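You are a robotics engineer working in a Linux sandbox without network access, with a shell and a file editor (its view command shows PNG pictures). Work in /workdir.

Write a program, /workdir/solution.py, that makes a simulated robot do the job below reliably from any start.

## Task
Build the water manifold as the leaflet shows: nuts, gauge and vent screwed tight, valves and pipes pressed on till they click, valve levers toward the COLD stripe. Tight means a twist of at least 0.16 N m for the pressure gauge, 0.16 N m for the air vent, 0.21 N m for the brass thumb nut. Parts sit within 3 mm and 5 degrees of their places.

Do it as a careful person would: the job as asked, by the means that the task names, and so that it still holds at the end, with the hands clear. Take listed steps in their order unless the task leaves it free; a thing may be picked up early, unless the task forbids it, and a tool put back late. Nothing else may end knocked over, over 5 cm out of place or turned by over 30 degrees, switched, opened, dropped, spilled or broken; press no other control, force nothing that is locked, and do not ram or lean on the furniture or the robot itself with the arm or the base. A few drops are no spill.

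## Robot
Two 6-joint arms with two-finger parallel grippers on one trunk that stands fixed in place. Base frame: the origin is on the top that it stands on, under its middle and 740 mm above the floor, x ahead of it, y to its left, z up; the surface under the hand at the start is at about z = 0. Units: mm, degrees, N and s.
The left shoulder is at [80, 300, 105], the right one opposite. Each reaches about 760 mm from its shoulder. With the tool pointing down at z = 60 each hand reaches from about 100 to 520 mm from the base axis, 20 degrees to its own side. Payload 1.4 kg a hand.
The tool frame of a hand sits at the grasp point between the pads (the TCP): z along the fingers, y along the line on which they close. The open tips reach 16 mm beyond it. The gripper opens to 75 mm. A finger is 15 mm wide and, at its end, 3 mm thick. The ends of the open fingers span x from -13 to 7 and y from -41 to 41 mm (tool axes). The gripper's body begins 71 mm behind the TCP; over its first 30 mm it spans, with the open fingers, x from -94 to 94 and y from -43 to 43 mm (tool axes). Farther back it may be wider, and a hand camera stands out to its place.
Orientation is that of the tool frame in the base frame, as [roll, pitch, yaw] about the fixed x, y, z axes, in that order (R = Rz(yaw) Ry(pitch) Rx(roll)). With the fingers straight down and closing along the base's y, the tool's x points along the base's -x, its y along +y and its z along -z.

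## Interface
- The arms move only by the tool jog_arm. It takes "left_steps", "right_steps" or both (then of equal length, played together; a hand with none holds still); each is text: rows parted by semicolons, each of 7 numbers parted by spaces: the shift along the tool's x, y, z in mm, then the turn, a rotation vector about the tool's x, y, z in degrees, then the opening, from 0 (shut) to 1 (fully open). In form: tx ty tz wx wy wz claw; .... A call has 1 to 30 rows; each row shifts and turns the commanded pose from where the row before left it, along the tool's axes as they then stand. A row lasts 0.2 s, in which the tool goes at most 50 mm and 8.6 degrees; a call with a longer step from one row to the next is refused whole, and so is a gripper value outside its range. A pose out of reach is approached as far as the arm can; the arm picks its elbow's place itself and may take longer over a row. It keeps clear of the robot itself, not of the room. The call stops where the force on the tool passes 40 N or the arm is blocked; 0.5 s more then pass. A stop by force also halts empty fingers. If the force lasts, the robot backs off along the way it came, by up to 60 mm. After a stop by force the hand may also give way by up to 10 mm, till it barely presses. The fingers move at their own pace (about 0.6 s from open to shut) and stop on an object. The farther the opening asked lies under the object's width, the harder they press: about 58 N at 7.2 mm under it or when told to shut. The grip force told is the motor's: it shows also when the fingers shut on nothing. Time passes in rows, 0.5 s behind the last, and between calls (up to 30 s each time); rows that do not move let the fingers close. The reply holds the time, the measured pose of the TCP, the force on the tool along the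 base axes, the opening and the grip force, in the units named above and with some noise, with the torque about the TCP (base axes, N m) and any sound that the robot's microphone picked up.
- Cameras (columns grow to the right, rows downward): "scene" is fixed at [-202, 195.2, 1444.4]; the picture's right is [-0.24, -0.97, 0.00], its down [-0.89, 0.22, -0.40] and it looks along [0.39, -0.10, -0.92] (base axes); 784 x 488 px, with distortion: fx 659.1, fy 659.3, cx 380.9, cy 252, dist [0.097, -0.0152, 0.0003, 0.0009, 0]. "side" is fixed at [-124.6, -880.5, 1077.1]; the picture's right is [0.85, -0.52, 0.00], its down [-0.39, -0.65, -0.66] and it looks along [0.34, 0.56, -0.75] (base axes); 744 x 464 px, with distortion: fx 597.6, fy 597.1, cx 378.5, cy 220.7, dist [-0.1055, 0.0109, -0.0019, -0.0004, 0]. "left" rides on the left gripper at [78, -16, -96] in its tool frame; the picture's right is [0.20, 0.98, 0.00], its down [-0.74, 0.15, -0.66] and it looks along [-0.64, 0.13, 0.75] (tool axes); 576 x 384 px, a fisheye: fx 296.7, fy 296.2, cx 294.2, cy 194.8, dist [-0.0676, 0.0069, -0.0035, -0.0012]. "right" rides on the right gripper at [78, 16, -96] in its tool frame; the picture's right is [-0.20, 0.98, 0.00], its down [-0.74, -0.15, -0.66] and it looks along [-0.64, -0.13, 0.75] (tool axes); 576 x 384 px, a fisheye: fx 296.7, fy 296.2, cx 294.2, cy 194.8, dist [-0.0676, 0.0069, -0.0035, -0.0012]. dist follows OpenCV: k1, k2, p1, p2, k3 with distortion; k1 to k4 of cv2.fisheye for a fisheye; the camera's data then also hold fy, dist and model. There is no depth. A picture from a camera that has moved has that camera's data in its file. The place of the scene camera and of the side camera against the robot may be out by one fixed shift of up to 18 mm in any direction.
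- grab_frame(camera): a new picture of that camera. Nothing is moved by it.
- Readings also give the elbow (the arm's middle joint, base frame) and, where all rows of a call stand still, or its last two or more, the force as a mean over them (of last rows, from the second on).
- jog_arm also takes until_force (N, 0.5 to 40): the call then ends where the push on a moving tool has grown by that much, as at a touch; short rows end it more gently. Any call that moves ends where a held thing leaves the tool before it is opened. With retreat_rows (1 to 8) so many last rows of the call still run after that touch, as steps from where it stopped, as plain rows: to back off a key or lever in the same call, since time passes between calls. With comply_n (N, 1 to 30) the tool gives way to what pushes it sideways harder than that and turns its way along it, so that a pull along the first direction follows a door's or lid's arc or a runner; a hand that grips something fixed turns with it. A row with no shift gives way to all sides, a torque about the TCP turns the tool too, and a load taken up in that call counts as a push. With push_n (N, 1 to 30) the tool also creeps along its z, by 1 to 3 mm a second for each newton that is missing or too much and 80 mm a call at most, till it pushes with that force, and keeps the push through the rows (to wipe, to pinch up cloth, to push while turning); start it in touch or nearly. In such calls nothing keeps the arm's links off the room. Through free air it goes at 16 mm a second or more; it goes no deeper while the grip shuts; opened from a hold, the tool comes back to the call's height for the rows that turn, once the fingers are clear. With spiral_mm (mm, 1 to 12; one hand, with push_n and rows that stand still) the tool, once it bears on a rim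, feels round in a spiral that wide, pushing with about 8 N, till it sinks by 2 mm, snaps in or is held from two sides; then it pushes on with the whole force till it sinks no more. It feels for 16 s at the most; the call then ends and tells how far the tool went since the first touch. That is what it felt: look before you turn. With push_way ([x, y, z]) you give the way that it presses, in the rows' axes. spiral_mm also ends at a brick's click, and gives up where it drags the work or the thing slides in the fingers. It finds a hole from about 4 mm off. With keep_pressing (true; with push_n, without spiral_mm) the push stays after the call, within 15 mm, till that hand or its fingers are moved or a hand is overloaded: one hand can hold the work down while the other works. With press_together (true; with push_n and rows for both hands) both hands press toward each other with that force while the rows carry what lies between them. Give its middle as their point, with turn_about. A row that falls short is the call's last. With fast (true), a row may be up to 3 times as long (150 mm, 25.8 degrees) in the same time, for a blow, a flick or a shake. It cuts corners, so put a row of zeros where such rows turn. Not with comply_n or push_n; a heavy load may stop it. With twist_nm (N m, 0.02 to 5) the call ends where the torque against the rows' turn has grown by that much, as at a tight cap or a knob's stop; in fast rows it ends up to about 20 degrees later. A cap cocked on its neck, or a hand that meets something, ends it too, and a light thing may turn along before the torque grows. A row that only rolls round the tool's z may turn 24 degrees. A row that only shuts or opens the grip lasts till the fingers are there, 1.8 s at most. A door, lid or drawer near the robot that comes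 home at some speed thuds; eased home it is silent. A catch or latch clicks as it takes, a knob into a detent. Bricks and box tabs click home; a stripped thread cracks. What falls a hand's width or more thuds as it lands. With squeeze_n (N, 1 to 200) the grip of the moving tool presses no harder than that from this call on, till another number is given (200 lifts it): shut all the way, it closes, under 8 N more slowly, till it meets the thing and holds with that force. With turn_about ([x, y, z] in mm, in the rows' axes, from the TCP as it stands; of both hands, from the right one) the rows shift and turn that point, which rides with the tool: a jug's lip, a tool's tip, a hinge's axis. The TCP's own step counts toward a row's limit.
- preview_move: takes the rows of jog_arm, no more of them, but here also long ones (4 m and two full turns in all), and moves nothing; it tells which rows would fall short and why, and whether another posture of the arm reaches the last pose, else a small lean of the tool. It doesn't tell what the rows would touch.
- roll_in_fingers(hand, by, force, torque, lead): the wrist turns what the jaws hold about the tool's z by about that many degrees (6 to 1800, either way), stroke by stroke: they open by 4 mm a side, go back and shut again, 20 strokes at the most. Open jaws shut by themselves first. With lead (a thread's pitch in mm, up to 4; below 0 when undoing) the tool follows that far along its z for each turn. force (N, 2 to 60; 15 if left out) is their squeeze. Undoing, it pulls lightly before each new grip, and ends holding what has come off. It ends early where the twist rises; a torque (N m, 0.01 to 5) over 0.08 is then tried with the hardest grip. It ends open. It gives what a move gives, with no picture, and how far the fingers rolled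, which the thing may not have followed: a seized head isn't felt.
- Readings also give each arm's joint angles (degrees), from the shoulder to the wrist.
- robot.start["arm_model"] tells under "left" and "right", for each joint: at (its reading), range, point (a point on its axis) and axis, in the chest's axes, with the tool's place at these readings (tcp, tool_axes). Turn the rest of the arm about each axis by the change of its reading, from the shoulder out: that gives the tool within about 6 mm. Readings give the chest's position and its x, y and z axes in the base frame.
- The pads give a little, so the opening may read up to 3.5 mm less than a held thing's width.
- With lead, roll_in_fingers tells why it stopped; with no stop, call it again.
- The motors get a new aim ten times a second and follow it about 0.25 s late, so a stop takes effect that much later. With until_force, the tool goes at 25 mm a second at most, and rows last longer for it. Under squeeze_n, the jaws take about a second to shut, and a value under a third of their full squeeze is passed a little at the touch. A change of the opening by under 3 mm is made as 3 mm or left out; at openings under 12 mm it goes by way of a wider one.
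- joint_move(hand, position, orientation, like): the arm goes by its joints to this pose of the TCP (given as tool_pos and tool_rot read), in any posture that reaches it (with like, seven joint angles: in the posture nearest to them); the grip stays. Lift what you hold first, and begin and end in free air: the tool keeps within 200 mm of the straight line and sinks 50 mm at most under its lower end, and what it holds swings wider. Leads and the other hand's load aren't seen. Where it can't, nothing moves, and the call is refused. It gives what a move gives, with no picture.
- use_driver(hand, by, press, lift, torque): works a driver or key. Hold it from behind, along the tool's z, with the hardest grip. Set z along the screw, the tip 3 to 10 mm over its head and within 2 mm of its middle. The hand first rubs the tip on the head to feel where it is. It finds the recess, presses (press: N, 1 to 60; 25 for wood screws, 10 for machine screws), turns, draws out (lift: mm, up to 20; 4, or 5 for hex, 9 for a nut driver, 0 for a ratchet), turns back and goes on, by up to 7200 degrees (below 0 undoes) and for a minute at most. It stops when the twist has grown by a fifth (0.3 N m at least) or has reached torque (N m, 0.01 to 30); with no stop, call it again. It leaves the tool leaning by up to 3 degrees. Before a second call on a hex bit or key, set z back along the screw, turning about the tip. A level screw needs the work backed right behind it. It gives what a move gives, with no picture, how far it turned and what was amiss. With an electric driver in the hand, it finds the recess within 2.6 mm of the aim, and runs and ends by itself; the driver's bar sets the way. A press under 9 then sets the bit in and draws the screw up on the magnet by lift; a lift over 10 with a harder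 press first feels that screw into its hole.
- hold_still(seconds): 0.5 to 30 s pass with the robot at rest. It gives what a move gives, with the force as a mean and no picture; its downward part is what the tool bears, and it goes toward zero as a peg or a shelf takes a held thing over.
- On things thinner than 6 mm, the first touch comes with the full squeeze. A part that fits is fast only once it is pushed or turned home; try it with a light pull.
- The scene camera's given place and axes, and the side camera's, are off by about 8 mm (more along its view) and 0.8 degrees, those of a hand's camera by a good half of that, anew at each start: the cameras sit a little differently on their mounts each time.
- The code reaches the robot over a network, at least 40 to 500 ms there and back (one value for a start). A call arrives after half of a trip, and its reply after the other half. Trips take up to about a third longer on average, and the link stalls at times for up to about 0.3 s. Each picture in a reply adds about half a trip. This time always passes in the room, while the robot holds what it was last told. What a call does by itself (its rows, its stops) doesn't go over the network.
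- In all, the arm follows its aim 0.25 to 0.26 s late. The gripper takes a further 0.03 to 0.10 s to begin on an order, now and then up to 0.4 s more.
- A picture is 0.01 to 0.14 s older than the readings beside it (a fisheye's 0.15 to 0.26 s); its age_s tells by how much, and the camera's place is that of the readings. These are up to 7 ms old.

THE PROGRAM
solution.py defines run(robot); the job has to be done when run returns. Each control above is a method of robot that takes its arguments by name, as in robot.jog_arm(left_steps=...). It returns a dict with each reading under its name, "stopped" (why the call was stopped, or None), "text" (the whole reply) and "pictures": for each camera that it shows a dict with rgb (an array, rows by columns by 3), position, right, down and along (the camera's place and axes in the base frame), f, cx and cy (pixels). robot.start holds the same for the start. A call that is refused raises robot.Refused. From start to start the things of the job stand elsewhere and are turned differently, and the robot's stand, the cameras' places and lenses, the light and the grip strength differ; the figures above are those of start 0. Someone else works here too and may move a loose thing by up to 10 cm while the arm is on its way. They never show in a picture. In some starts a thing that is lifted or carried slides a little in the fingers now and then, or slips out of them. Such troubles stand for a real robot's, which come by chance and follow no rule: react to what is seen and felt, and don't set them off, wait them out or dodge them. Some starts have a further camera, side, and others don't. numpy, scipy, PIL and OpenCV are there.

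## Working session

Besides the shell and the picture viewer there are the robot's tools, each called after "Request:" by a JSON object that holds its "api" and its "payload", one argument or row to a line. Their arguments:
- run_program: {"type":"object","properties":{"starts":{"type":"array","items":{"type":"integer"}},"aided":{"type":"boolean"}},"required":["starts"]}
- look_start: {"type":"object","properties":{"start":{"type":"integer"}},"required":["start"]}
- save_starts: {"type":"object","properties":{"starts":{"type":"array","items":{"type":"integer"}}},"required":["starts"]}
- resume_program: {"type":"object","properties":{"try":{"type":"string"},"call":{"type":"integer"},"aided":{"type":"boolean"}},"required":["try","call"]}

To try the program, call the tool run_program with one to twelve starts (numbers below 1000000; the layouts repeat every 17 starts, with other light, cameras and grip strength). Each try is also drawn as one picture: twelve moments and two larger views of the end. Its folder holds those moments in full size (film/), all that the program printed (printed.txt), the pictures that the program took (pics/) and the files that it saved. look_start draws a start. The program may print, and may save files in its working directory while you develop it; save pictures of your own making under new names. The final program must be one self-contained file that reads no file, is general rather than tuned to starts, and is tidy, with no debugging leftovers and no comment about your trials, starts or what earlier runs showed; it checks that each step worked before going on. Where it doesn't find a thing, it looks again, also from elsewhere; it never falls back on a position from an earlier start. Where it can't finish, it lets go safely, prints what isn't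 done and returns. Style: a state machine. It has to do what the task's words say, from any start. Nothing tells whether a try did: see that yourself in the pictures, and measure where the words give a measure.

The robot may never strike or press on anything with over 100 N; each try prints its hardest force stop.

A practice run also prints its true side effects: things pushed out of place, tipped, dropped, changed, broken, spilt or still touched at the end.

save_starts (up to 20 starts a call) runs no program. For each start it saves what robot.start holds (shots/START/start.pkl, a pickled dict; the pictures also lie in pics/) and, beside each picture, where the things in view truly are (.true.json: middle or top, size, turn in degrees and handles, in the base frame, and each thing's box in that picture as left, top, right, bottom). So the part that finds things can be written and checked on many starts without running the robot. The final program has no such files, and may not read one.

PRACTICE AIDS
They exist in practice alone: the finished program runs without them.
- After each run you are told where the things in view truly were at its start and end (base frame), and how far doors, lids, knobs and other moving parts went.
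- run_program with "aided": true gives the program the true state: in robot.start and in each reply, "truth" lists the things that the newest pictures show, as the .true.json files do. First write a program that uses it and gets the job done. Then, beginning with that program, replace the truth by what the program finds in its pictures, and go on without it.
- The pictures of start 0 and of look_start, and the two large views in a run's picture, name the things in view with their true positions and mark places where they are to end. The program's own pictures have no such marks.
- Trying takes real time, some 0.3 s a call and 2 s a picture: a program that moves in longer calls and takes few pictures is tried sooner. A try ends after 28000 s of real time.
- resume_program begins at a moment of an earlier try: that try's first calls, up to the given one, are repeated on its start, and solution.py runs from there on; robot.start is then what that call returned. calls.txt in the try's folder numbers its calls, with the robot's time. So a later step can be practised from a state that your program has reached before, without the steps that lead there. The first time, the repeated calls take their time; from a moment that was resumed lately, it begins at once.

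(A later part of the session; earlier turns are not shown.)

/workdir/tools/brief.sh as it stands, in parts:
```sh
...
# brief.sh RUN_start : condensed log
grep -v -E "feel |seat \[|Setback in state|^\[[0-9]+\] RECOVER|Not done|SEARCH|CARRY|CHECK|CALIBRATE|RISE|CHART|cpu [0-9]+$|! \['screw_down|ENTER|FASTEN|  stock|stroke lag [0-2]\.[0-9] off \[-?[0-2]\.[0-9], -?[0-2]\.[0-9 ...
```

```bash
cd /workdir; cat exp/b2.py | head -80; for r in 015_start73 015_start69; do echo $r; grep -E "stroke|FASTEN|truth|screwed" runs/$r/say.txt | sed -E 's/stopped in row ([0-9]+) \((left|right) hand\): the torque grew.*/TW\1/; s/plate \[[^]]*\] -?[0-9.]+$//; s/ +/ /g; s/.twist_nm.: //; s/9999+[0-9]//' | cut -c1-120 | head -70; done
```

```text
print=say
MOST_ROBOT_SECONDS=960.0
def run(robot):
    n=startno()%17; job=Job(robot); S_=job.bench.steps; A=n in (1,6,5,8,12)
    for k in ([4,*range(8,20)] if A else [2,3,4,5,6,7]): S_[k].done=True
    if not A:
        parts=job.bench.parts
        def hardest(kind):
            ps=parts(kind)
            if kind in VALVES.values() and sys._getframe(1).f_code.co_name=='choose' and ps:
                return [min(ps,key=lambda p:(p.failures>5,-abs(shoulder_range(p.centre)-370)*(p.quality>.4)))]
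            return ps
        job.bench.parts=hardest
    sweep=Hand.sweep; test=[]
    def probing(s,tools,push=0.0,**k):
        if test and 'twist_nm' in k:
            t=test[0]
            if len(test)>1: test.pop(0)
            k=dict(twist_nm=t) if t else {}
            r=sweep(s,tools,push,**k); return 'twist' if len(test)==1 else None
        return sweep(s,tools,push,**k)
    Hand.sweep=probing
    down=Fitter.screw_down
    def screw_down(s,step):
        down(s,step)
        if step.fast and (n,S_.index(step)) in ((1,6),(1,7),(6,6),(6,7),(8,7),(8,5),(12,6),(12,7)):
            say('   STRIP TEST'); test[:]=[.12,.3,.4,.55,0,0,0]; step.fast=False; t=step.turned; step.turned=360*(step.joint.turns+1.1)
            try: down(s,step)
            finally: test[:]=[]; step.fast=True; step.turned=t
    Fitter.screw_down=screw_down
    enter=Job.enter; once=[]
    def skewed(s):
        if s.step.kind in VALVES.values() and n in (4,10,16,7) and s.step not in once and len(once)<2:
            once.append(s.step); a=(7,-5)[len(once)-1]; say('   FORCED YAW',a); s.crew.hold.grasp=s.crew.hold.grasp
            true=s.step.seat; s.step.solids; sight=s.crew.sight_seat; s.crew.sight_seat=lambda v,st: sight(v,st)@turn('z',a)
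            try: return enter(s)
            finally: del s.crew.sight_seat
        return enter(s)
    Job.enter=skewed
    pick=Job.pick; flipped=[]
    def flipping(s):
        if n in (16,10) and s.step.kind is VALVES[BLUE] and not flipped:
            flipped.append(1); say('   FORCED FLIP'); s.part.turn_by(s.part.kind.over); s.part.handled=True
        return pick(s)
    Job.pick=flipping
    job.run()
import sys
015_start73
[256] truth red banded manifold bar [10.4, 38.1, 41.0] 0 0 [14.0, 68.0] 
[287] truth blue banded manifold bar [8.8, -36.8, 41.0] 0 0 [14.0, 68.0] 
[330] truth clamp bar [128.0, -0.1, 48.0] 0 0 [42.0, 54.0] 
[357] truth clamp bar [-128.0, 0.1, 48.0] 0 0 [42.0, 54.0] 
[384] stroke lag 0.6 off [-0.9, -0.9, -0.9] w 26.9 turned 0 M 0.07 {} 
[384] screwed on 130.0 [-0.9, -1.0, 6.4]
[388] truth brass thumb nut [128.0, -0.1, 68.0] -34 0 [61.0, 75.0] 
[388] FASTEN 5:nut 
[388] strokes left tilt 10 span 150.0
[403] stroke lag 0.7 off [-0.1, -0.4, 0.1] w 26.9 turned 130 M 0.02 {0.21} 
[413] stroke lag 0.5 off [-0.0, 0.7, -3.8] w 25.8 turned 279 M 0.06 {0.21} 
[423] stroke lag 0.6 off [0.1, 1.2, -2.0] w 25.3 turned 429 M 0.04 {0.21} 
[433] stroke lag 0.6 off [-0.2, 0.3, -1.3] w 26.7 turned 578 M 0.1 {0.21} 
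[442] stroke lag 0.6 off [0.6, 0.0, -3.0] w 26.5 turned 728 M 0.09 {0.21} 
[448] stroke lag 120.9 off [-6.5, -4.0, -6.9] w 25.3 turned 877 M -0.11 {0.21} TW8
[457] stroke lag 1.4 off [0.4, -0.2, 1.2] w 26.7 turned 906 M 0.0 {0.294} 
[466] stroke lag 1.4 off [0.0, 0.3, 0.5] w 25.2 turned 961 M 0.02 {0.21} 
[475] stroke lag 1.9 off [-0.2, 0.1, 0.3] w 26.5 turned 1109 M 0.09 {0.21} 
[485] stroke lag 1.4 off [0.3, 0.4, -2.3] w 26.7 turned 1258 M 0.09 {0.21} 
[495] stroke lag 1.4 off [-0.5, -0.6, -0.9] w 25.3 turned 1406 M 0.02 {0.21} 
[504] stroke lag 1.6 off [0.2, 0.5, -0.7] w 26.5 turned 1555 M 0.0 {0.21} 
[511] stroke lag 118.5 off [-5.5, -3.8, -5.7] w 26.9 turned 1703 M -0.09 {0.21} TW8
[519] stroke lag 0.6 off [-0.9, 0.1, 0.7] w 26.9 turned 1735 M 0.05 {0.294} 
[528] stroke lag 0.8 off [0.6, 0.8, -0.1] w 26.9 turned 1790 M 0.09 {0.21} 
[537] stroke lag 0.7 off [0.3, 0.6, -1.1] w 25.3 turned 1939 M 0.09 {0.21} 
[543] stroke lag 118.5 off [-5.3, -5.2, -4.8] w 26.2 turned 2088 M 0.04 {0.21} TW8
[550] stroke lag 23.4 off [-1.6, -3.3, -3.5] w 27.0 turned 2120 M 0.11 {0.294} TW19
[561] stroke lag 0.5 off [0.6, -2.0, 0.4] w 25.3 turned 2153 M 0.03 {0.294} 
[567] stroke lag 115.4 off [-3.4, -4.2, 4.2] w 25.0 turned 2208 M -0.24 {0.21} TW7
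[573] stroke lag 45.0 off [-0.7, -4.1, 2.5] w 26.0 turned 2243 M -0.06 {0.294} TW10
[577] stroke lag 51.9 off [-1.3, -4.5, 1.9] w 25.2 turned 2254 M -0.13 {0.294} TW5
[580] truth brass thumb nut [128.0, -0.1, 61.0] 73 0 [54.0, 68.0] 
[615] stroke lag 0.4 off [0.1, -2.9, -0.1] w 38.2 turned 0 M 0.11 {} 
[616] screwed on 180.0 [-0.8, -3.8, 4.8]
[620] truth pressure gauge [83.1, -37.0, 70.0] -29 0 [53.0, 88.0] 
[620] FASTEN 7:gauge 
[620] strokes left tilt 0 span 205.0
[641] stroke lag 2.8 off [0.8, 2.1, -3.3] w 38.1 turned 180 M 0.06 {0.16} 
[657] stroke lag 2.5 off [1.6, 2.3, -5.7] w 38.2 turned 382 M -0.01 {0.16} TW29
[665] stroke lag 40.2 off [-1.1, -2.9, -3.8] w 38.9 turned 585 M 0.03 {0.223} TW9
[675] stroke lag 3.0 off [-0.0, -0.1, -4.1] w 38.2 turned 601 M -0.07 {0.223} TW29
[685] stroke lag 1.4 off [-0.8, 0.7, -4.2] w 38.1 turned 654 M 0.09 {0.223} 
[698] stroke lag 3.0 off [-0.1, -0.4, -5.9] w 38.6 turned 708 M -0.07 {0.16} TW29
[708] stroke lag 12.0 off [-0.3, -1.3, -3.6] w 38.9 turned 910 M -0.02 {0.223} TW24
[713] stroke lag 41.7 off [-0.2, -2.7, -4.6] w 37.9 turned 954 M -0.07 {0.223} TW10
[717] truth pressure gauge [83.1, -37.0, 66.0] -98 0 [49.0, 84.0] 
[882] stroke lag 0.7 off [-0.0, 1.8, 1.2] w 28.4 turned 0 M 0.11 {} 
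[882] screwed on 140.0 [-0.0, 1.9, 5.6]
[885] truth air vent [82.5, 37.7, 80.0] 26 0 [53.0, 108.0] 
[885] FASTEN 6:vent 
[885] strokes left tilt 10 span 180.0
[906] stroke lag 0.7 off [-0.8, -1.4, -0.5] w 28.6 turned 140 M 0.07 {0.16} 
[918] stroke lag 1.0 off [-0.2, 0.6, -4.0] w 28.6 turned 319 M 0.07 {0.16} 
[930] stroke lag 0.9 off [0.5, 0.2, -1.4] w 28.6 turned 498 M 0.07 {0.16} 
[942] stroke lag 0.8 off [1.2, 1.3, -6.7] w 28.6 turned 677 M 0.1 {0.16} 
[955] stroke lag 0.8 off [0.6, 0.1, -7.9] w 28.4 turned 856 M 0.07 {0.16} 
[962] stroke lag 154.6 off [-0.8, -2.0, -7.8] w 28.4 turned 1036 M -0.19 {0.16} TW6
[966] stroke lag 53.6 off [0.9, -2.7, 0.0] w 28.6 turned 1061 M -0.19 {0.223} TW4
[969] stroke lag 53.2 off [0.9, -2.5, -0.4] w 28.6 turned 1063 M -0.1 {0.223} TW4
015_start69
[294] truth red banded manifold bar [8.6, 36.9, 41.0] 0 0 [14.0, 68.0] 
[328] truth blue banded manifold bar [9.4, -37.2, 41.0] 0 0 [14.0, 68.0] 
[378] truth clamp bar [-127.0, -0.8, 48.0] 0 0 [42.0, 54.0] 
[486] truth clamp bar [128.0, -1.2, 48.0] -179 0 [42.0, 54.0] 
[532] stroke lag 1.2 off [2.0, 0.3, -0.6] w 25.2 turned 0 M 0.08 {} 
[532] screwed on 100.0 [2.0, 0.3, 6.7]
[537] truth brass thumb nut [128.0, -0.2, 68.0] -55 0 [61.0, 75.0] 
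[537] FASTEN 5:nut 
[537] strokes left tilt 0 span 205.0
[556] stroke lag 1.4 off [2.4, 0.9, 1.3] w 25.1 turned 100 M 0.06 {0.21} 
[572] stroke lag 1.3 off [0.8, -0.3, -3.2] w 26.8 turned 304 M 0.04 {0.21} 
[588] stroke lag 1.3 off [0.9, 0.2, -3.2] w 25.1 turned 507 M 0.04 {0.21} 
[602] stroke lag 1.9 off [0.4, -0.4, -4.0] w 26.8 turned 711 M 0.06 {0.21} 
[618] stroke lag 1.8 off [0.3, 0.3, -4.3] w 25.1 turned 914 M -0.05 {0.21} 
[634] stroke lag 2.0 off [0.5, -0.1, -4.1] w 26.8 turned 1117 M 0.05 {0.21} 
[650] stroke lag 1.8 off [0.3, -0.4, -3.9] w 25.1 turned 1320 M 0.09 {0.21} 
[666] stroke lag 1.8 off [0.7, -0.1, -3.7] w 27.0 turned 1524 M 0.05 {0.21} 
[681] stroke lag 2.6 off [2.8, 1.8, -3.2] w 25.2 turned 1727 M 0.0 {0.21} 
[689] stroke lag 45.2 off [-5.0, -7.8, -2.3] w 26.8 turned 1929 M -0.01 {0.294} TW7
[694] stroke lag 46.2 off [-1.6, -2.6, -2.6] w 26.2 turned 1940 M -0.06 {0.294} TW7
[698] truth brass thumb nut [128.0, -0.2, 62.0] -92 0 [55.0, 69.0] 
[876] stroke lag 0.7 off [-0.6, 0.9, -0.1] w 28.3 turned 0 M 0.05 {} 
[876] screwed on 70.0 [-1.0, 0.8, 4.3]
[881] truth air vent [82.7, 36.6, 81.0] 34 0 [53.0, 108.0] 
[881] FASTEN 6:vent 
[881] strokes left tilt 0 span 205.0
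[904] stroke lag 1.5 off [3.7, -0.2, -3.1] w 28.6 turned 70 M 0.08 {0.16} 
[921] stroke lag 1.6 off [2.4, -1.1, -4.5] w 28.9 turned 274 M 0.04 {0.16} 
[937] stroke lag 1.7 off [1.1, -1.6, -4.6] w 28.6 turned 477 M 0.02 {0.16} 
[953] stroke lag 1.8 off [1.1, -1.3, -4.4] w 28.3 turned 680 M 0.08 {0.16} 
[968] stroke lag 25.0 off [0.4, -0.0, -4.7] w 28.3 turned 883 M -0.22 {0.16} TW27
[974] stroke lag 53.8 off [0.7, -1.7, -2.4] w 28.3 turned 1064 M -0.16 {0.223} TW4
[979] stroke lag 52.3 off [0.5, 0.3, -2.6] w 28.2 turned 1066 M -0.09 {0.223} TW5
[983] strokes left tilt 0 span 205.0
[991] stroke lag 56.1 off [1.3, -0.5, -3.3] w 28.5 turned 1620 M -0.11 {0.12} TW3
[996] stroke lag 50.8 off [0.5, -0.7, -3.3] w 28.3 turned 1620 M -0.16 {0.3} TW5
[1001] stroke lag 53.1 off [1.2, 0.2, -4.1] w 28.8 turned 1625 M -0.01 {0.4} TW5
[1006] stroke lag 51.5 off [1.5, 0.0, -2.2] w 28.8 turned 1628 M -0.01 {0.55} TW6
[1015] stroke lag 6.1 off [5.1, 0.0, -3.0] w 28.5 turned 1633 M 0.96 {} 
[1024] stroke lag 6.1 off [4.5, -0.1, -2.3] w 28.5 turned 1683 M 0.86 {} 
[1034] stroke lag 5.6 off [4.9, 0.6, -3.5] w 28.3 turned 1732 M 0.75 {} 
```

```bash
cd /workdir; for r in 015_start74 015_start80 015_start76; do echo $r; grep -E "stroke|FASTEN|STRIP|truth (brass|air|pres)|screwed" runs/$r/say.txt | sed -E 's/stopped in row ([0-9]+) \((left|right) hand\): the torque grew.*/TW\1/; s/plate \[[^]]*\] -?[0-9.]+$//; s/ +/ /g; s/.twist_nm.: //; s/9999+[0-9]//' | cut -c1-120 | grep -v -E "lag [01]\.[0-9] off \[-?[0-2]\.[0-9], -?[0-2]\.[0-9].*\} $" | head -48; done
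```

```text
015_start74
[365] screwed on 205.0 [-1.0, -1.3, 6.7]
[369] truth brass thumb nut [128.0, 0.0, 68.0] -59 0 [61.0, 75.0] 
[369] FASTEN 5:nut 
[369] strokes right tilt 0 span 205.0
[511] stroke lag 156.6 off [2.0, -0.4, -2.0] w 25.2 turned 2041 M -0.05 {0.21} TW9
[523] stroke lag 2.3 off [-0.2, 0.7, -2.0] w 25.2 turned 2089 M 0.08 {0.294} 
[529] stroke lag 164.1 off [2.9, -1.9, -2.3] w 25.2 turned 2143 M -0.14 {0.21} TW8
[534] stroke lag 57.3 off [0.4, 1.5, -2.2] w 25.2 turned 2184 M 0.02 {0.294} TW2
[541] stroke lag 44.4 off [0.7, 1.2, -1.8] w 25.2 turned 2184 M 0.04 {0.294} TW9
[546] truth brass thumb nut [128.0, -1.0, 61.0] 128 0 [54.0, 68.0] 
[733] screwed on 145.0 [0.7, 2.1, 6.4]
[738] truth air vent [85.0, 37.0, 80.0] 107 0 [53.0, 108.0] 
[738] FASTEN 6:vent 
[738] strokes left tilt 5 span 205.0
[822] stroke lag 98.6 off [-0.8, -2.2, -3.6] w 28.8 turned 962 M -0.17 {0.16} TW17
[828] stroke lag 52.3 off [1.1, -0.5, -2.1] w 28.8 turned 1069 M -0.11 {0.223} TW5
[832] stroke lag 53.5 off [1.4, -0.1, -3.0] w 28.8 turned 1072 M -0.2 {0.223} TW4
[837] STRIP TEST
[837] strokes left tilt 5 span 205.0
[845] stroke lag 55.9 off [1.9, -0.4, 0.6] w 28.8 turned 1620 M -0.11 {0.12} TW3
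[850] stroke lag 53.4 off [1.3, -0.5, -1.0] w 28.8 turned 1620 M -0.18 {0.3} TW4
[854] stroke lag 54.8 off [1.4, -0.1, -3.9] w 28.8 turned 1623 M -0.12 {0.4} TW4
[858] stroke lag 54.8 off [1.3, -0.5, -3.8] w 28.8 turned 1624 M -0.24 {0.55} TW5
[867] stroke lag 4.9 off [1.4, -1.4, -3.6] w 28.1 turned 1625 M 0.62 {} 
[877] stroke lag 4.8 off [1.1, -0.5, -3.4] w 28.3 turned 1676 M 0.61 {} 
[886] stroke lag 4.8 off [1.5, -0.6, -3.1] w 28.3 turned 1727 M 0.67 {} 
[896] stroke lag 5.0 off [1.5, -0.7, -2.7] w 28.3 turned 1779 M 0.76 {} 
[901] truth air vent [85.0, 37.0, 76.0] -110 0 [48.0, 103.0] 
[983] screwed on 205.0 [-1.3, -1.7, 5.6]
015_start80
[433] stroke lag -0.1 off [-1.2, -1.1, -0.7] w 25.0 turned 0 M 0.0 {} 
[433] screwed on 135.0 [-0.9, -1.1, 6.6]
[437] truth brass thumb nut [128.1, 0.5, 68.0] -147 0 [61.0, 75.0] 
[437] FASTEN 5:nut 
[437] strokes right tilt 0 span 205.0
[510] stroke lag -157.1 off [3.7, -2.6, -3.7] w 25.3 turned 1156 M -0.04 {0.21} TW4
[549] stroke lag -153.9 off [0.6, -1.1, -2.4] w 26.7 turned 1620 M 0.12 {0.21} TW2
[571] stroke lag 25.5 off [0.8, -1.8, -2.9] w 26.9 turned 1676 M -0.06 {0.21} TW27
[579] stroke lag 38.1 off [0.1, 0.1, -1.9] w 26.9 turned 1855 M -0.02 {0.294} TW11
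[582] stroke lag 57.6 off [-0.8, 0.7, -1.8] w 25.3 turned 1873 M 0.23 {0.294} TW2
[585] truth brass thumb nut [128.1, 1.5, 62.0] -91 0 [55.0, 69.0] 
[696] screwed on 205.0 [-1.6, -0.8, 5.9]
[700] truth air vent [84.4, 38.1, 80.0] 41 0 [52.0, 107.0] 
[700] FASTEN 6:vent 
[700] strokes right tilt 0 span 205.0
[771] stroke lag 158.5 off [0.9, -0.4, -2.7] w 29.0 turned 1024 M -0.18 {0.16} TW9
[775] stroke lag 53.6 off [-0.9, 1.1, -4.0] w 28.5 turned 1071 M -0.2 {0.223} TW5
[778] stroke lag 55.2 off [-0.9, 1.6, -3.1] w 28.6 turned 1073 M -0.21 {0.223} TW4
[782] STRIP TEST
[782] strokes right tilt 0 span 205.0
[789] stroke lag 55.9 off [-0.5, 0.3, -0.6] w 28.6 turned 1620 M -0.09 {0.12} TW4
[792] stroke lag 54.9 off [-0.2, 0.4, -2.3] w 28.8 turned 1620 M -0.15 {0.3} TW4
[796] stroke lag 53.0 off [-0.4, 0.6, -3.3] w 29.0 turned 1621 M 0.1 {0.4} TW5
[800] stroke lag 55.3 off [-0.4, 1.2, -3.9] w 29.0 turned 1624 M -0.03 {0.55} TW4
[808] stroke lag 6.5 off [-0.6, 3.3, -3.9] w 28.2 turned 1625 M 0.88 {} 
[817] stroke lag 6.5 off [-1.4, 3.3, -4.4] w 28.2 turned 1674 M 0.86 {} 
[826] stroke lag 6.2 off [-1.7, 4.1, -4.9] w 28.2 turned 1724 M 0.79 {} 
[835] stroke lag 6.1 off [-2.3, 4.4, -6.1] w 28.2 turned 1774 M 0.68 {} 
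[839] truth air vent [84.4, 38.1, 76.0] -114 0 [48.0, 103.0] 
[912] screwed on 205.0 [-0.7, -1.9, 6.3]
[915] truth pressure gauge [84.8, -37.0, 70.0] 172 0 [52.0, 87.0] 
[915] FASTEN 7:gauge 
[915] strokes right tilt 0 span 205.0
[987] stroke lag 156.1 off [1.5, -1.7, -1.5] w 39.0 turned 1021 M -0.24 {0.16} TW9
[991] stroke lag 52.9 off [2.2, 0.4, -1.2] w 38.7 turned 1070 M -0.08 {0.223} TW5
[995] stroke lag 51.4 off [2.8, -0.1, -0.2] w 38.9 turned 1073 M -0.08 {0.223} TW5
[999] STRIP TEST
[999] strokes right tilt 0 span 205.0
[1005] stroke lag 55.0 off [0.1, 0.7, -3.1] w 39.0 turned 1620 M -0.21 {0.12} TW4
[1009] stroke lag 55.2 off [-0.1, 0.7, -1.7] w 39.0 turned 1621 M 0.04 {0.3} TW4
[1012] stroke lag 55.6 off [-0.3, 0.7, -1.9] w 39.0 turned 1622 M 0.07 {0.4} TW4
[1016] stroke lag 55.6 off [0.4, 0.7, -2.3] w 39.0 turned 1622 M 0.01 {0.55} TW4
[1024] stroke lag 7.5 off [-1.2, 3.6, -2.9] w 38.1 turned 1623 M 1.18 {} 
[1033] stroke lag 5.0 off [-6.2, 23.0, -3.2] w 0.0 turned 1671 M -0.02 {} stopped in row 27 (right hand): the held thing
[1036] Setback in state FASTEN: the gauge is not between the fingers
015_start76
[374] screwed on 205.0 [-0.9, 0.3, 5.5]
[377] truth brass thumb nut [127.1, -0.4, 68.0] 165 0 [61.0, 75.0] 
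[377] FASTEN 5:nut 
[377] strokes left tilt 0 span 205.0
[524] stroke lag 67.2 off [-0.8, -0.0, -1.3] w 25.1 turned 2039 M -0.03 {0.21} TW21
[531] stroke lag 44.0 off [-0.6, -2.5, 1.3] w 25.1 turned 2177 M -0.08 {0.294} TW9
[536] stroke lag 43.1 off [-0.8, -3.5, 1.2] w 25.1 turned 2189 M -0.01 {0.294} TW9
[539] STRIP TEST
[539] strokes left tilt 0 span 205.0
[548] stroke lag 43.8 off [0.6, -0.8, -1.1] w 25.1 turned 2412 M -0.04 {0.12} TW9
[553] stroke lag 42.3 off [0.5, -1.3, 0.1] w 25.1 turned 2424 M -0.09 {0.3} TW10
[560] stroke lag 35.4 off [-0.4, -1.7, 0.9] w 25.1 turned 2438 M -0.21 {0.4} TW14
[569] stroke lag 20.1 off [-1.1, -0.5, 0.0] w 25.1 turned 2458 M -0.03 {0.55} TW22
[578] stroke lag 4.6 off [-6.1, -2.0, 0.4] w 25.1 turned 2494 M 0.58 {} 
[587] stroke lag 3.5 off [-6.6, -1.8, -0.3] w 25.1 turned 2546 M 0.27 {} 
[596] stroke lag 3.9 off [-6.6, -1.7, -0.3] w 25.1 turned 2598 M 0.36 {} 
[600] truth brass thumb nut [128.1, -0.5, 61.0] -47 0 [54.0, 68.0] 
```

```bash
cd /workdir; cat src/07_recognition.py; sed -n 1,400p tools/world.py | head -230
```

```text
# ------------------------------------------------------------------------------- recognition

def square(size):
    return np.ones((size, size), np.uint8)


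def shoulder_range(places):
    return np.minimum(*(norm(places[..., :2] - shoulder(side)[:2]) for side in SIDE.values()))


def in_workspace(places):
    return (places[..., 0] > 20) & (shoulder_range(places) < 740) & (shoulder_range(places) > 80)


class Evidence:
    """For each colour, how much each pixel of a view speaks for or against a part being there."""

    def __init__(self, view):
        chances = view.chances.copy()
        brass = cv2.add(view.chances[..., BRASS], view.chances[..., COPPER] // 2)
        chances[..., BRASS] = cv2.morphologyEx(brass, cv2.MORPH_CLOSE, square(5))
        chances[..., RED:COPPER] = cv2.dilate(chances[..., RED:COPPER], square(3))
        chances = chances / np.float32(255)
        self.view, self.wood = view, chances[..., WOOD]
        self.votes = 1.4 * chances - 0.4 - 0.6 * self.wood[..., None] * (1 - chances)
        self.votes[..., GREY] += 0.5 * self.wood + 0.3 * chances[..., BLACK]
        shade = sigmoid((view.tone[2] - 0.7 - np.log(view.rgb[..., 1] + np.float32(4))) / 0.1)
        self.votes[..., BLACK] = np.maximum(self.votes[..., BLACK], 1.2 * shade * self.wood - 1)
        self.open = view.inside(np.moveaxis(np.indices(self.wood.shape)[::-1], 0, -1), 1)
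        self.hide(~self.open | view.mask(view.cover, 4))
        self.uncovered, self.raw_votes = self.open.copy(), self.votes.copy()

    def hide(self, mask):
        self.open &= ~mask
        self.votes[mask] = 0

    def show(self, mask):
        """Counts pixels again whose known bodies are in fact covered by a part."""
        mask = mask & self.uncovered
        self.open |= mask
        self.votes[mask] = self.raw_votes[mask]

    def explain(self, bodies):
        """Sets aside the colours of known bodies, but not those of what may lie on them."""
        mask = self.view.mask(bodies, 2)
        self.open &= ~mask
        self.votes[mask] = self.votes[mask].clip(0)
        for colour in range(GREY, COPPER + 1):
            own = [([solid for solid in solids if solid.colour == colour], T) for solids, T in bodies]
            self.votes[self.view.mask(own, 3), colour] = 0

    def seeds(self, colour, reach):
        """Pixel places spread over the patches of one colour that lie on the table within reach."""
        patch = (self.votes[..., colour] > 0.2).astype(np.uint8)
        if colour in (BLACK, GREY):
            patch = cv2.morphologyEx(cv2.morphologyEx(patch, cv2.MORPH_CLOSE, square(3)), cv2.MORPH_OPEN, square(3))
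        _, labels, stats, centres = cv2.connectedComponentsWithStats(patch)
        sizes = norm(self.view.on_level(centres, 15.0) - self.view.eye) / self.view.focal[0]
        found = []
        for k in np.flatnonzero(stats[1:, 4] * sizes[1:] ** 2 > (80 if colour in NAMES else 150)) + 1:
            pixels = np.argwhere(labels == k)[:, ::-1].astype(np.float32)
            count = int(len(pixels) * sizes[k] ** 2 / 900)
            found.append(centres[k])
            if 1 < count < min(9, len(pixels)):
                cv2.setRNGSeed(0)
                found += list(cv2.kmeans(pixels, count, None, (3, 8, 1.0), 1, cv2.KMEANS_PP_CENTERS)[2])
        found = np.array(found, float).reshape(-1, 2)
        places = self.view.on_level(found, 15.0)
        return found[(self.view.rays(found)[:, 2] < -0.3) & in_workspace(places)
                     & (norm(places - self.view.eye) < reach)]

    def weigh(self, kind, poses, offsets=np.zeros((1, 2)), most=220):
        """For each pose and each shift in the picture: the area that speaks for it, shows, and faces us."""
        step = slice(None, None, max(1, len(kind.skin.points) // most))
        skin, view = kind.skin, self.view
        points = apply(poses, skin.points[step])
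        facing = (skin.normals[step] @ np.swapaxes(poses[:, :3, :3], 1, 2) * unit(view.eye - points)).sum(-1)
        weights = np.maximum(facing, 0) * skin.areas[step] * step.step
        if kind.radius < 50:
            ways = (apply(inv(poses), [view.eye])[:, 0] - kind.middle) @ Skin.WAYS.T
            weights *= np.array([skin.exposed(int(way))[step] for way in ways.argmax(1)])
        uv = (view.project(points)[:, None] + offsets[:, None] + 0.5).astype(np.int32)
        rows, columns = np.clip(uv[..., 1], 0, len(self.open) - 1), np.clip(uv[..., 0], 0, self.open.shape[1] - 1)
        votes = (self.votes[rows, columns, skin.colours[step]] * weights[:, None]).sum(-1)
        return votes, (self.open[rows, columns] * weights[:, None]).sum(-1), weights.sum(-1)

    def guess(self, kind, seed, mark, rest):
        """The best pose of one rest that puts a mark near a seed, its votes, and their share of its area."""
        upright = abs(rest[2, 2]) > 0.99
        yaws = np.arange(0, 1 if kind.round and upright else 180 if kind is CLAMP else 360, kind.yaw_step)
        poses = turn("z", yaws) @ rest
        marks = apply(poses, [mark])[:, 0]
        place = self.view.on_level(seed, marks[0, 2])
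        poses[:, :3, 3] += place - marks
        stride = 5.0 * self.view.focal[0] / norm(place - self.view.eye)
        for steps in ((-1, 0, 1), (-1.8, -1.2, -0.6, 0, 0.6, 1.2, 1.8)):
            offsets = grid(steps, steps) * stride
            votes, shown, whole = self.weigh(kind, poses, offsets)
            poses, (i, j) = poses[np.argsort(-votes.max(1))[:3]], np.unravel_index(votes.argmax(), votes.shape)
        moved = self.view.on_level(seed + offsets[j], place[2]) - place
        return shift(*moved) @ poses[0], votes[i, j], votes[i, j] / max(shown[i, j], 0.6 * whole[i])

    def on_wood(self, kind, T):
        """Whether a thing is ringed by the table, which the pictures on the leaflet are not."""
        around = self.view.project(ring(kind.radius + 12, 0, 36, apply(T, kind.middle)))
        known = self.view.inside(around) & (sample(self.open.astype(np.uint8), around[None])[0] > 0)
        return known.sum() < 10 or sample(self.wood, around[None])[0, known].mean() > 0.3


class Sighting:
    """A part's fitted pose in a view, and how well the colours there bear it out."""

    def __init__(self, evidence, kind, found):
        self.kind, self.fit, self.pose = kind, found, found.pose
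        self.centre = apply(found.pose, kind.middle)
        self.support, shown, whole = (float(x.flat[0]) for x in evidence.weigh(kind, found.pose[None], most=600))
        self.visible, self.share = shown / whole, self.support / max(shown, 0.5 * whole)
        nearness = min(1.0, (240 / norm(self.centre - evidence.view.eye)) ** 0.7)
        self.refuted = self.visible > 0.6 and self.share < 0.15 - 1.2 * (1 - nearness)
        self.quality = found.score * np.clip(self.share / 0.55, 0, 1) * min(1.0, 0.3 + self.visible) * nearness

    @property
    def worth(self):
        return self.support * self.fit.score ** 2

    @property
    def clear(self):
        return self.share > 0.38 and self.fit.score > 0.45

    @property
    def sure(self):
        return self.share > 0.42 and self.fit.score > 0.6


def examine(evidence, kind, T, others=(), reaches=(10, 6, 3, 2)):
    """Fits a loose part's outline from a rough pose."""
    height, lean = (5.0, 8.0) if kind in (CLAMP, VENT, GAUGE) else (2.5, 3.0)
    prior = belief(T, (25, 25, height), (lean, lean, 15))
    return Sighting(evidence, kind, fit(evidence.view, kind.solids, T, prior, others, reaches))


def fit_plate(view, solids, T):
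    """Fits the plate, with what is on it, from a pose that may be a few centimetres off."""
    poses, offsets = T @ turn("z", np.arange(-8, 9, 2.0)), grid(*[np.arange(-48, 49, 4.0)] * 2)
    votes = Evidence(view).weigh(PLATE, poses, offsets, 300)[0]
    i, j = np.unravel_index(votes.argmax(), votes.shape)
    T = shift(*(view.on_level(view.project(T[:3, 3]) + offsets[j], T[2, 3]) - T[:3, 3])) @ poses[i]
    return fit(view, solids, T, belief(T, 30, 6), reaches=(25, 14, 8, 5, 3, 2, 2))


def recognise(evidence, kinds, others=(), reach=2500.0, reaches=(8, 5, 3, 2)):
    """All parts of these kinds that a view shows, the clearest first. They are hidden in the evidence."""
    tried, sightings = [], []
    for colour in sorted({colour for kind in kinds for colour, _ in kind.marks}):
        for seed in evidence.seeds(colour, reach):
            guesses = [(kind, *evidence.guess(kind, seed, mark, rest)) for kind in kinds
                       for c, mark in kind.marks if c == colour for rest in kind.rests]
            for kind, T, _, _ in sorted((g for g in guesses if g[3] > 0.25), key=lambda g: -g[2])[:3]:
                if not any(kind is other and max(gap(T, pose)) < 6 for other, pose in tried):
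                    tried.append((kind, T))
                    sightings.append(examine(evidence, kind, T, others, reaches))
    found = []
    for sighting in sorted(sightings, key=lambda s: -s.worth):
        sighting = Sighting(evidence, sighting.kind, sighting.fit)
        if sighting.clear and evidence.on_wood(sighting.kind, sighting.pose):
            found.append(sighting)
            evidence.hide(evidence.view.mask([(sighting.kind.solids, sighting.pose)], 2))
    return found


def spot_plate(views):
    """The plate's rough pose from the view that shows it best, or None."""
    found = [sighting for view in views for sighting in recognise(Evidence(view), [PLATE])]
    return levelled(max(found, key=lambda sighting: sighting.worth).pose) if found else None
"offline stand-in for the sim: python world.py START [troubles]"
import pickle,numpy as np,json,sys,importlib.util,os,time,cv2,shutil
N=int(sys.argv[1]); os.environ['START']=str(N); TROUBLE=len(sys.argv)>2 and sys.argv[2]=='t'
D=f'/workdir/off/{N}'; shutil.rmtree(D,ignore_errors=True); os.makedirs(D); shutil.copy(os.environ.get('PROG','/workdir/solution.py'),D+'/solution.py'); os.chdir(D)
spec=importlib.util.spec_from_file_location('sol',D+'/solution.py'); S=importlib.util.module_from_spec(spec); sys.modules['sol']=S; spec.loader.exec_module(S)
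from sol import *
rng=np.random.default_rng(N)
RGB=np.array([[121,97,70],[135,122,106],[30,26,22],[135,44,36],[46,64,118],[125,86,28],[100,47,20],[190,176,158],[70,64,58]],np.float32)
def report(*a): S.say('   WORLD',*a)
class Thing:
    def __init__(s,kind,pose,hole=None): s.kind,s.pose,s.hole,s.step,s.turned,s.snapped,s.torque=kind,pose,hole,None,0.,False,0.; s.snap=rng.uniform(14,30)
    @property
    def rise(s):
        j=s.step.joint
        return 0. if j.way=='lay' else 1.3*max(s.turns-s.turned/360,0) if j.way=='screw' else 0. if s.snapped else 2.*(s.pose[2,2]>0)
def tpose(t,z=0): return shift(*t['centre'][:2],z)@turn('z',t['yaw'])
LEAF={0:(574,265,574,-164,710,700,570),1:(574,316,574,-116,740,720,620),2:(574,235,574,-185,690,710,560),3:(511,-50,544,-464,350,670,220),4:(580,316,580,-116,750,700,620),5:(562,355,562,-65,760,700,630),6:(548,235,548,-188,740,700,600),7:(548,121,548,-308,560,700,420),8:(559,220,586,-206,660,700,540),9:(559,397,559,-32,760,690,630),10:(556,355,556,-80,800,700,670),11:(562,295,562,-125,745,690,620),12:(574,205,574,-224,650,700,510),13:(574,205,574,-236,650,700,510),14:(502,49,574,-380,570,700,420),15:(556,241,580,-176,700,700,560),16:(580,208,580,-218,670,700,520)}
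class R:
    class Refused(Exception): pass
    def __init__(s,n):
        s.start=pickle.load(open(f'/workdir/shots/{n}/start.pkl','rb')); truth=json.load(open(f'/workdir/shots/{n}/pics/000_scene.true.json'))['things']
        s.r=dict(s.start); s.t=0; s.things=[]; s.steps=leaflet(); s.seen=set(); s.cpu=time.process_time(); s.fixed=[]; s.calls=0
        for t in truth:
            m=t['name']; c=RED if 'red' in m.split() else BLUE; z=max(t['foot_top_z'][0],0)
            if 'backplate' in m: s.plate=tpose(t)
            elif 'pipe' in m: s.rack=tpose(t)@shift(55,-24); s.things+=[Thing(PIPES[c],s.rack@shift(x,y,8),1) for c,x,y in RACK_HOLES]
            elif 'manifold bar' in m: s.things.append(Thing(BARS[c],tpose(t)@shift(-9.2)))
            elif 'clamp' in m:
                T=turn('y',t['tilt']) if t['tilt']>30 else turn('x',t['tilt']); T=shift(*t['centre'])@turn('z',t['yaw'])@T@shift(z=-6); s.things.append(Thing(CLAMP,T))
                if z>5 and not any('nut' in u['name'] and norm(np.subtract(u['centre'],t['centre']))<45 for u in truth): s.fixed.append(([box((-60,60),(-90,90),(0,z),WOOD)],tpose(t)))
            elif 'nut' in m: s.things.append(Thing(NUT,tpose(t)))
            elif 'gauge' in m: s.things.append(Thing(GAUGE,tpose(t,z)@GAUGE.rests[2*(t['tilt']>90)]))
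            elif 'vent' in m: s.things.append(Thing(VENT,shift(*t['centre'])@turn('z',t['yaw']+90)@turn('y',t['tilt'])@shift(z=-27.5)))
            elif 'valve' in m: s.things.append(Thing(VALVES[c],tpose(t)@shift(-6)@turn('z',90)@VALVES[c].rests[1]))
        pts=np.vstack([apply(t.pose,t.kind.hull) for t in s.things]+[apply(s.plate,PLATE.hull),apply(s.rack,RACK_WOOD[0].points)])
        x0,y0,x1,y1,s.yw,cx,cy=LEAF[n]
        s.fixed+=[([Solid([(x+k*187+d,y,k*300) for k in (0,1) for x,y in ((x0,y0),(x1,y1)) for d in (0,8+(1-k)*180)],7),drum(100,(0,115),BLUE,shift(cx,cy))],np.eye(4)),(RACK_WOOD,s.rack),(PLATE.solids,s.plate)]
        s.H={}
        for h,side in SIDE.items():
            T=shift(*s.r[h+'_tool_pos']); T[:3,:3]=Rotation.from_euler('xyz',s.r[h+'_tool_rot'],degrees=True).as_matrix(); p=s.start['pictures'][h]
            H=s.H[h]=type('H',(),{})(); H.side,H.aim,H.q,H.w,H.squeeze,H.slack,H.held,H.name=side,T,inverse(side,T),75.,58.,0.,None,h; H.qa=H.q
            H.arm=Arm(side,Arm.USUAL+Arm.SPREAD*rng.normal(0,.9,12)); H.mount=inv(T)@given_pose(p); H.true_mount=H.mount@twist(rng.normal(0,1,6)*[2,2,2,.2,.2,.2]); H.cmd=75.
        s.rays={}; s.pics0={k:dict(v) for k,v in s.start['pictures'].items()}
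        s.start=dict(s.start,pictures={k:s.grab_frame(k)['pictures'][k] for k in ('scene','left','right')})
    def bodies(s): return s.fixed+[(t.kind.solids,t.pose) for t in s.things]
    def tool(s,H,q=None): return H.arm.tool(H.q if q is None else q,H.slack)
    def grab_frame(s,camera):
        c0=time.process_time(); p=dict(s.pics0[camera]); H=s.H.get(camera); pose=s.tool(H)@H.true_mount if H else shift(5,-8,6)@given_pose(p)
        if camera not in s.rays:
            v=View(p,np.eye(4),np.array([.2,-.28,4.6])); uv=np.moveaxis(np.indices(p['rgb'].shape[:2])[::-1],0,-1); s.rays[camera]=v,v.rays(uv.astype(float)).astype(np.float32),v.inside(uv,-1)
        v,rays,ins=s.rays[camera]; eye=pose[:3,3]; d=rays@pose[:3,:3].T.astype(np.float32); depth=-eye[2]/np.minimum(d[...,2],-1e-4); P=eye+d*depth[...,None]
        im=RGB[np.where((P[...,0]>800)|(P[...,0]<-120)|(P[...,1]>s.yw)|(P[...,1]<s.yw-1600),8,0)]
        bodies=s.bodies()+[(STAND,np.eye(4))]
        for G in s.H.values():
            bodies.append((gripper_solids(round(G.w)),s.tool(G))); bodies+=arm_bodies(G.side,G.q)[:2 if G is H else 6]
        for solids,T in bodies:
            seen=inv(pose)@T; o=inv(seen)[:3,3]
            for so in solids:
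                X=apply(seen,np.vstack(so.pieces)); X=X[X[:,2]>.05*norm(X)]
                if not len(X): continue
                uv=v.pixel(X); (a,b),(c,e)=np.maximum(uv.min(0)-6,0).astype(int),np.maximum(uv.max(0)+7,0).astype(int); r=rays[b:e,a:c]
                if not r.size: continue
                slope=r@(so.planes[:,:3]@seen[:3,:3].T).T.astype(np.float32); slope[slope==0]=1e-9; t=-(so.planes[:,:3]@o+so.planes[:,3]).astype(np.float32)/slope; en=np.where(slope>0,-1e9,t); k=en.argmax(-1); en=en.max(-1)
                hit=(en<np.where(slope>0,t,1e9).min(-1))&(en>0)&(en<depth[b:e,a:c]); depth[b:e,a:c][hit]=en[hit]
                im[b:e,a:c][hit]=RGB[so.colour]*(.88+.12*(so.planes[:,:3]@T[2,:3])[k[hit]])[:,None]
        im=cv2.GaussianBlur(im*ins[...,None],(0,0),.8)+rng.standard_normal(im.shape,np.float32)*2; p['rgb']=im.clip(0,255).astype(np.uint8)
        if H: G=forward(H.side,H.q)@H.mount; p.update(position=G[:3,3],right=G[:3,0],down=G[:3,1],along=G[:3,2])
        s.t+=.4; s.cpu+=time.process_time()-c0; return dict(pictures={camera:p})
    def seat_for(s,th,pose):
        for st in s.steps:
            if st.kind is th.kind and not any(o.step is st for o in s.things if o is not th):
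                seat=s.plate@st.seat; rel=inv(seat)@pose@th.kind.likenesses; rel=rel[rel[:,2,2]>.97]
                if not len(rel): continue
                L={'b':128,'c':0}.get(th.kind.name.split()[-1][0],0); e=norm(apply(rel,[(L,0,0),(-L,0,0)])[...,:2]-[(L,0),(-L,0)]).max(1)+1e-4*np.abs(heading(rel[:,:3,0])); k=e.argmin()
                if L: e[k]=max(np.abs(apply(rel[k],[(L,0,0),(-L,0,0)])[:,1]).max(),abs(rel[k,0,3])*.7)
                if e[k]<12: return st,e[k],rel[k],th.kind.likenesses[k] if len(rel)==len(th.kind.likenesses) else None
        return None
    def move(s,H,qa):
        H.m=0; th=H.held; fr=FRICTION_LEAD*(1+rng.normal(0,.06,6)); q0=H.q; heard=[]
        J=jacobian(H.side,q0+H.arm.zeros,apply(H.grasp,th.kind.middle) if th else FINGERTIP)
        def at(f,m=0): a=qa+(J[:,2]*(f-(th.kind.weight if th else 0))+J[:,5]*m)/STIFFNESS; return np.clip(q0,a-fr,a+fr)
        def solve(g,lo,hi):
            for _ in range(14): mid=(lo+hi)/2; lo,hi=(mid,hi) if g(mid)<0 else (lo,mid)
            return hi
        f=m=0.; floor=None; top=None; T0=s.tool(H)
        if th:
            if th.step is None:
                near=s.seat_for(th,T0@H.grasp)
                if near:
                    st,e,rel,_=near; nxt=s.seat_for(th,s.tool(H,at(0))@H.grasp)
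                    if nxt and nxt[2][2,3]<st.joint.entry-2.5 and rel[2,3]>st.joint.entry-3 and min(e,nxt[1])<st.joint.play+.2:
                        th.step=st; th.turns=st.joint.turns+rng.uniform(-.3,.3); th.turned=0.; report('in',th.kind.name,round(e,1))
                        if th.kind in VALVES.values() and abs(heading(rel[:3,0]))>4: report('YAW',heading(rel[:3,0]))
                    elif rel[2,3]>st.joint.entry-6: floor=st.seat[2,3]+st.joint.entry-2.5
            feet=lambda q: apply(s.tool(H,q)@H.grasp,[(0,0,0),th.kind.middle*UP*2])[:,2].min()
            if th.step:
                floor=th.step.seat[2,3]+th.rise-2+6*(th.kind in VALVES.values() and th.pose[2,2]>0 and not th.snapped)
                if th.turned>100 or th.snapped: top=floor+3.5
                if th.step.joint.way=='screw':
                    ang=lambda q: th.turned+wrap(heading(T0[:3,1])-heading(s.tool(H,q)[:3,1])); tq=lambda q: max(ang(q)-th.turns*360,0)*.03
                    if tq(at(0))>0 and ang(at(0))>th.turned-.01:
                        c=(s.plate@th.step.seat)[:3,3]; ah=np.subtract(*H.arm.solve(np.array([turned_about(c,-UP)@T0,T0]))); drive=lambda d: STIFFNESS*ah@(qa-q0-ah*d-np.sign(ah)*fr); cap=H.squeeze*H.w*.27e-3
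                        res=lambda d: min(max(th.turned+d-th.turns*360,0)*.03,cap); d=solve(lambda d:res(d)-drive(d),0,30) if drive(0)>res(0) else 0
                        H.m=res(d) if drive(0)>res(0) else max(drive(0),0); th.torque=max(th.torque,H.m); th.turned=min(th.turned+d,th.turns*360+th.torque/.03); H.q=q0+ah*d; H.f=0; th.pose=s.tool(H)@H.grasp; return heard
                    else: th.turned=max(ang(at(0)),0)
            elif floor is None: floor=-1.5+(8 if th.hole else 0); feet=lambda q: apply(s.tool(H,q)@H.grasp,th.kind.hull)[:,2].min()
        elif H.w<5:
            tip=apply(T0,FINGERTIP); feet=lambda q: apply(s.tool(H,q),FINGERTIP)[2]
            th2=next((o for o in s.things if o.step and norm(o.pose[:2,3]-tip[:2])<9 and abs(tip[2]-o.pose[2,3]-o.kind.top)<12),None)
            if th2: floor=th2.pose[2,3]+th2.kind.top
        if floor is not None and feet(at(0,m))<floor: f=solve(lambda f:feet(at(f,m))-floor,0,120)
        if top is not None and feet(at(0,m))>top: f=solve(lambda f:feet(at(f,m))-top,-120,0)
        o=th or (H.w<5 and floor is not None and th2)
        if o and o.step and o.step.joint.way=='press' and not o.snapped and f>o.snap and o.pose[2,2]>0: o.snapped=True; heard.append('snap'); o.pose=shift(z=-2)@o.pose
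        q=at(f,m); H.slack=float(np.clip(H.slack-(q[0]-q0[0])/Arm.PLAY[0],-1,1)); H.q=q; H.f=f
        if th:
            th.pose=s.tool(H)@H.grasp
            if th.step and not th.snapped and th.turned<100 and feet(q)>th.step.seat[2,3]+th.step.joint.entry+1: th.step=None
            if th.hole and th.pose[2,3]>40: th.hole=None
        for k in np.linspace(0,1,int(travel_cost(q0,q)/12)+2)[1:]: s.collide(H,q0+(q-q0)*k)
        return heard
    def collide(s,H,q):
        T=s.tool(H,q); groups=[('fingers',apply(T,finger_points(round(H.w)))),('body',apply(T,BODY_POINTS))]
        if H.held and not H.held.step and not H.held.hole and not s.seat_for(H.held,T@H.grasp): groups.append(('load',apply(T@H.grasp,H.held.kind.hull)))
        for what,P in groups:
            if P[:,2].min()<-2.5-2*(what=='load'): s.once(what,'table',P[:,2].min())
            if P[:,1].max()>s.yw+30: s.once(what,'wall',0)
            for name,solids,B,rad in [('fixed%d'%k,*b,400) for k,b in enumerate(s.fixed)]+[(t.kind.name,t.kind.solids,t.pose,t.kind.radius*2) for t in s.things if t is not H.held]:
                if rad<400 and norm(P[0]-B[:3,3])>rad+200: continue
                X=apply(inv(B),P)
                for so in solids:
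                    Y=X[norm(X-so.middle)<so.radius]
                    if len(Y):
                        d=-(Y@so.planes[:,:3].T+so.planes[:,3]).max(1).min()
                        if d>1.5: s.once(what,name,d)
    def once(s,a,b,d):
        if (a,b,int(s.t/15)) not in s.seen: s.seen.add((a,b,int(s.t/15))); report('HIT',a,b,round(d,1),S.caller()[:-2])
    def grip(s,H,cmd):
        T=s.tool(H)
        if H.held and cmd>H.w+1: s.drop(H)
        if not H.held and cmd<H.w:
            for th in s.things:
                X=apply(inv(T)@th.pose,th.kind.skin.points if th.kind.radius<100 else grid(np.arange(-100,100,4.),(-12.4,12.4),(3,9,15,21,27))); X=X[(X[:,2]<16)&(X[:,2]>-25)&(X[:,0]<8)&(X[:,0]>-8-.7*(14-X[:,2]))&(np.abs(X[:,1])<H.w/2+3)]
                if len(X)>3 and np.ptp(X[:,1])>max(cmd,6):
                    w=np.ptp(X[:,1]); mid=(X[:,1].max()+X[:,1].min())/2; H.held,H.w=th,w-1; H.grasp=shift(y=-mid)@inv(T)@th.pose
                    if abs(mid)>3.5: report('off-centre grip',th.kind.name,round(mid,1))
                    return
        if not H.held: H.w=cmd
    def drop(s,H):
        th,H.held=H.held,None
        if th.step:
            seat=s.plate@th.step.seat; rel=inv(seat)@th.pose@th.kind.likenesses; rel=rel[rel[:,2,2].argsort()[::-1][:max(1,(rel[:,2,2]>.5).sum())]]; yaw=heading(rel[:,:3,0]); up=th.pose[2,2]>0; th.pose=seat@shift(z=th.rise)@turn('z',yaw[np.abs(yaw).argmin()]*(th.kind.radius<50))@(np.eye(4) if up else th.kind.over); return
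        if th.hole: return
        low=apply(th.pose,th.kind.hull)[:,2].min(); T=th.pose
        if th.kind.round and abs(T[2,2])<.97: T=T@turn('z',heading(T[2,:2])+180)
        poses,rests=T@th.kind.likenesses,np.array(th.kind.rests[:th.kind.plain_rests]); le=angle_between(poses[:,None,2,:3],rests[:,2,:3])
        if th.kind is CLAMP: le[:,1]+=20
        i,j=np.unravel_index(le.argmin(),le.shape); c=apply(poses[i],th.kind.middle); T=turned_about(c,swing(poses[i,:3,:3]@rests[j,2,:3],UP))@T; th.pose=on_table(th.kind.solids,T)
        if low>6:
            report('FELL',th.kind.name,round(low)); 
            for _ in range(300):
                T=shift(*rng.normal(0,50+_/3,2))@th.pose; P=apply(T,th.kind.hull)
                if grown(height_map([b for b in s.bodies() if b[1] is not th.pose]),5)[cells(P[:,:2])].max()<1: th.pose=T; break
    def selfhit(s,H,q):
        F=link_frames(H.side,q); X=apply(inv(F[1])@F[6],np.vstack([BODY_POINTS,finger_points(round(H.w))])); X[:,2]-=X[:,2].clip(0,264); return (norm(X)<np.r_[BODY_BERTHS,np.full(len(X)-len(BODY_BERTHS),44)]-3).any()
    def preview_move(s,**k):
        (key,text),=k.items(); H=s.H[key[:-6]]; T=H.aim; s.t+=.2; bad=False
        for x in np.array([r.split() for r in text.split(';')],float): T=T@twist(x[:6]); q=inverse(H.side,T); bad|=bool(margin(q)<-.3 or s.selfhit(H,q))
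        return dict(text='would fall short' if bad else 'every row is in reach')
    def joint_move(s,hand,position,orientation,like):
        H=s.H[hand]; H.aim=shift(*position); H.aim[:3,:3]=Rotation.from_euler('xyz',orientation,degrees=True).as_matrix()
        return s.jog_arm(**{hand+'_steps':f'0 0 0 0 0 0 {H.cmd/75}'})
    def jog_arm(s,fast=False,squeeze_n=None,twist_nm=None,**k):
        c0=time.process_time(); s.t+=c0-s.cpu; heard=[]; stopped=None; far=False; s.calls+=1
        (key,text),=k.items(); H=s.H[key[:-6]]; rows=np.array([r.split() for r in text.split(';')],float); m=3 if fast else 1
        assert len(rows)<=30 and np.isfinite(rows).all()
        if (norm(rows[:,:3])>50*m).any() or (norm(rows[:,3:6])>8.6*m).any() or rows[:,6].max()>1: report('REFUSED',norm(rows[:,:3]).max(),norm(rows[:,3:6]).max()); raise s.Refused('long step')
        if squeeze_n: H.squeeze=min(squeeze_n,58)
        for x in rows:
            if abs(x[6]*75-H.cmd)>.5: H.cmd=x[6]*75; s.grip(H,H.cmd); s.t+=.6*(not x[:6].any() or np.abs(x[:6]).max()<.01)
            H.aim=H.aim@twist(x[:6]); qa=inverse(H.side,H.aim)
            if margin(qa)<-.3: s.once('aim','unreachable',margin(qa)); qa=np.clip(np.where(np.isnan(qa),H.qa,qa),*LIMITS.T)
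            if qa[3]>91-H.arm.offsets[3]-.1*qa[1]: s.once('J4','blocked',qa[3]-(91-H.arm.offsets[3]-.1*qa[1])); qa[3]=91-H.arm.offsets[3]-.1*qa[1]
            if s.selfhit(H,qa): s.once('self','body',0); far=True; H.aim=forward(H.side,H.qa); break
            for u in (.5,1): heard+=s.move(H,H.qa+(qa-H.qa)*u)
            H.qa=qa; s.t+=.2
            if twist_nm and H.m>twist_nm+.03: stopped='the twist'; H.aim,H.qa=forward(H.side,H.q),H.q; break
            if H.f>40: stopped='force'; H.aim,H.qa=forward(H.side,H.q),H.q; break
            if TROUBLE and H.held and not H.held.step and fast and rng.random()<.012:
                if rng.random()<.35: s.drop(H); H.w=0; stopped='the held thing left the tool'; H.aim,H.qa=forward(H.side,H.q),H.q; break
                x=rng.normal(0,1,6)*[2,0,2,0,5,0]; H.grasp=twist(x)@H.grasp; report('SLID',x)
        if TROUBLE and fast and not H.held and rng.random()<.05:
            th=min((t for t in s.things if not t.step and not t.hole),key=lambda t:norm(t.pose[:2,3]-s.tool(H)[:2,3]),default=None)
            for _ in range(30 if th else 0):
                T=shift(*unit(rng.normal(0,1,2))*rng.uniform(50,100))@th.pose; P=apply(T,th.kind.hull)
                if in_workspace(P).all() and grown(height_map([b for b in s.bodies() if b[1] is not th.pose]+[(gripper_solids(75),s.tool(H))]*int(s.tool(H)[2,3]<70)),8)[cells(P[:,:2])].max()<1: th.pose=T; report('MOVED',th.kind.name); break
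        T=forward(H.side,H.q); h=H.name; s.t+=.7
        s.r.update({h+'_tool_pos':T[:3,3].round(1).tolist(),h+'_tool_rot':Rotation.from_matrix(T[:3,:3]).as_euler('xyz',degrees=True).round(1).tolist(),h+'_grip_width':round(H.w,1),h+'_wrist_force':[0,0,H.f]})
        s.cpu=time.process_time(); return dict(s.r,stopped=stopped,time_s=s.t,text=(stopped or '')+'out of reach'*far+'\n'+('heard: snap' if heard else ''))
r=R(N%17); t=time.time()
if os.environ.get('FLIP'):
    for th in r.things[::2]:
        if th.kind in VALVES.values(): th.pose=th.pose@th.kind.over
if os.environ.get('FROM'): exec(open('/workdir/tools/'+os.environ['FROM']).read())
else: S.run(r)
bad=[f'{t.kind.name}:{"loose" if not t.step else round(t.torque,2)}' for t in r.things if not t.step or t.step.joint.way=='press' and not t.snapped or t.torque<t.step.joint.torque or t.pose[2,2]<0]
txt=open('say.txt').read()
print(f'RESULT {N} robot {r.t:.0f}s calls {r.calls} real {time.time()-t:.0f}s bad {bad[:3]}{len(bad)} setbacks {txt.count("##")} hits {txt.count("HIT")} stops {txt.count("stop at")} torques',[round(float(t.torque),2) for t in r.things if t.torque])
```

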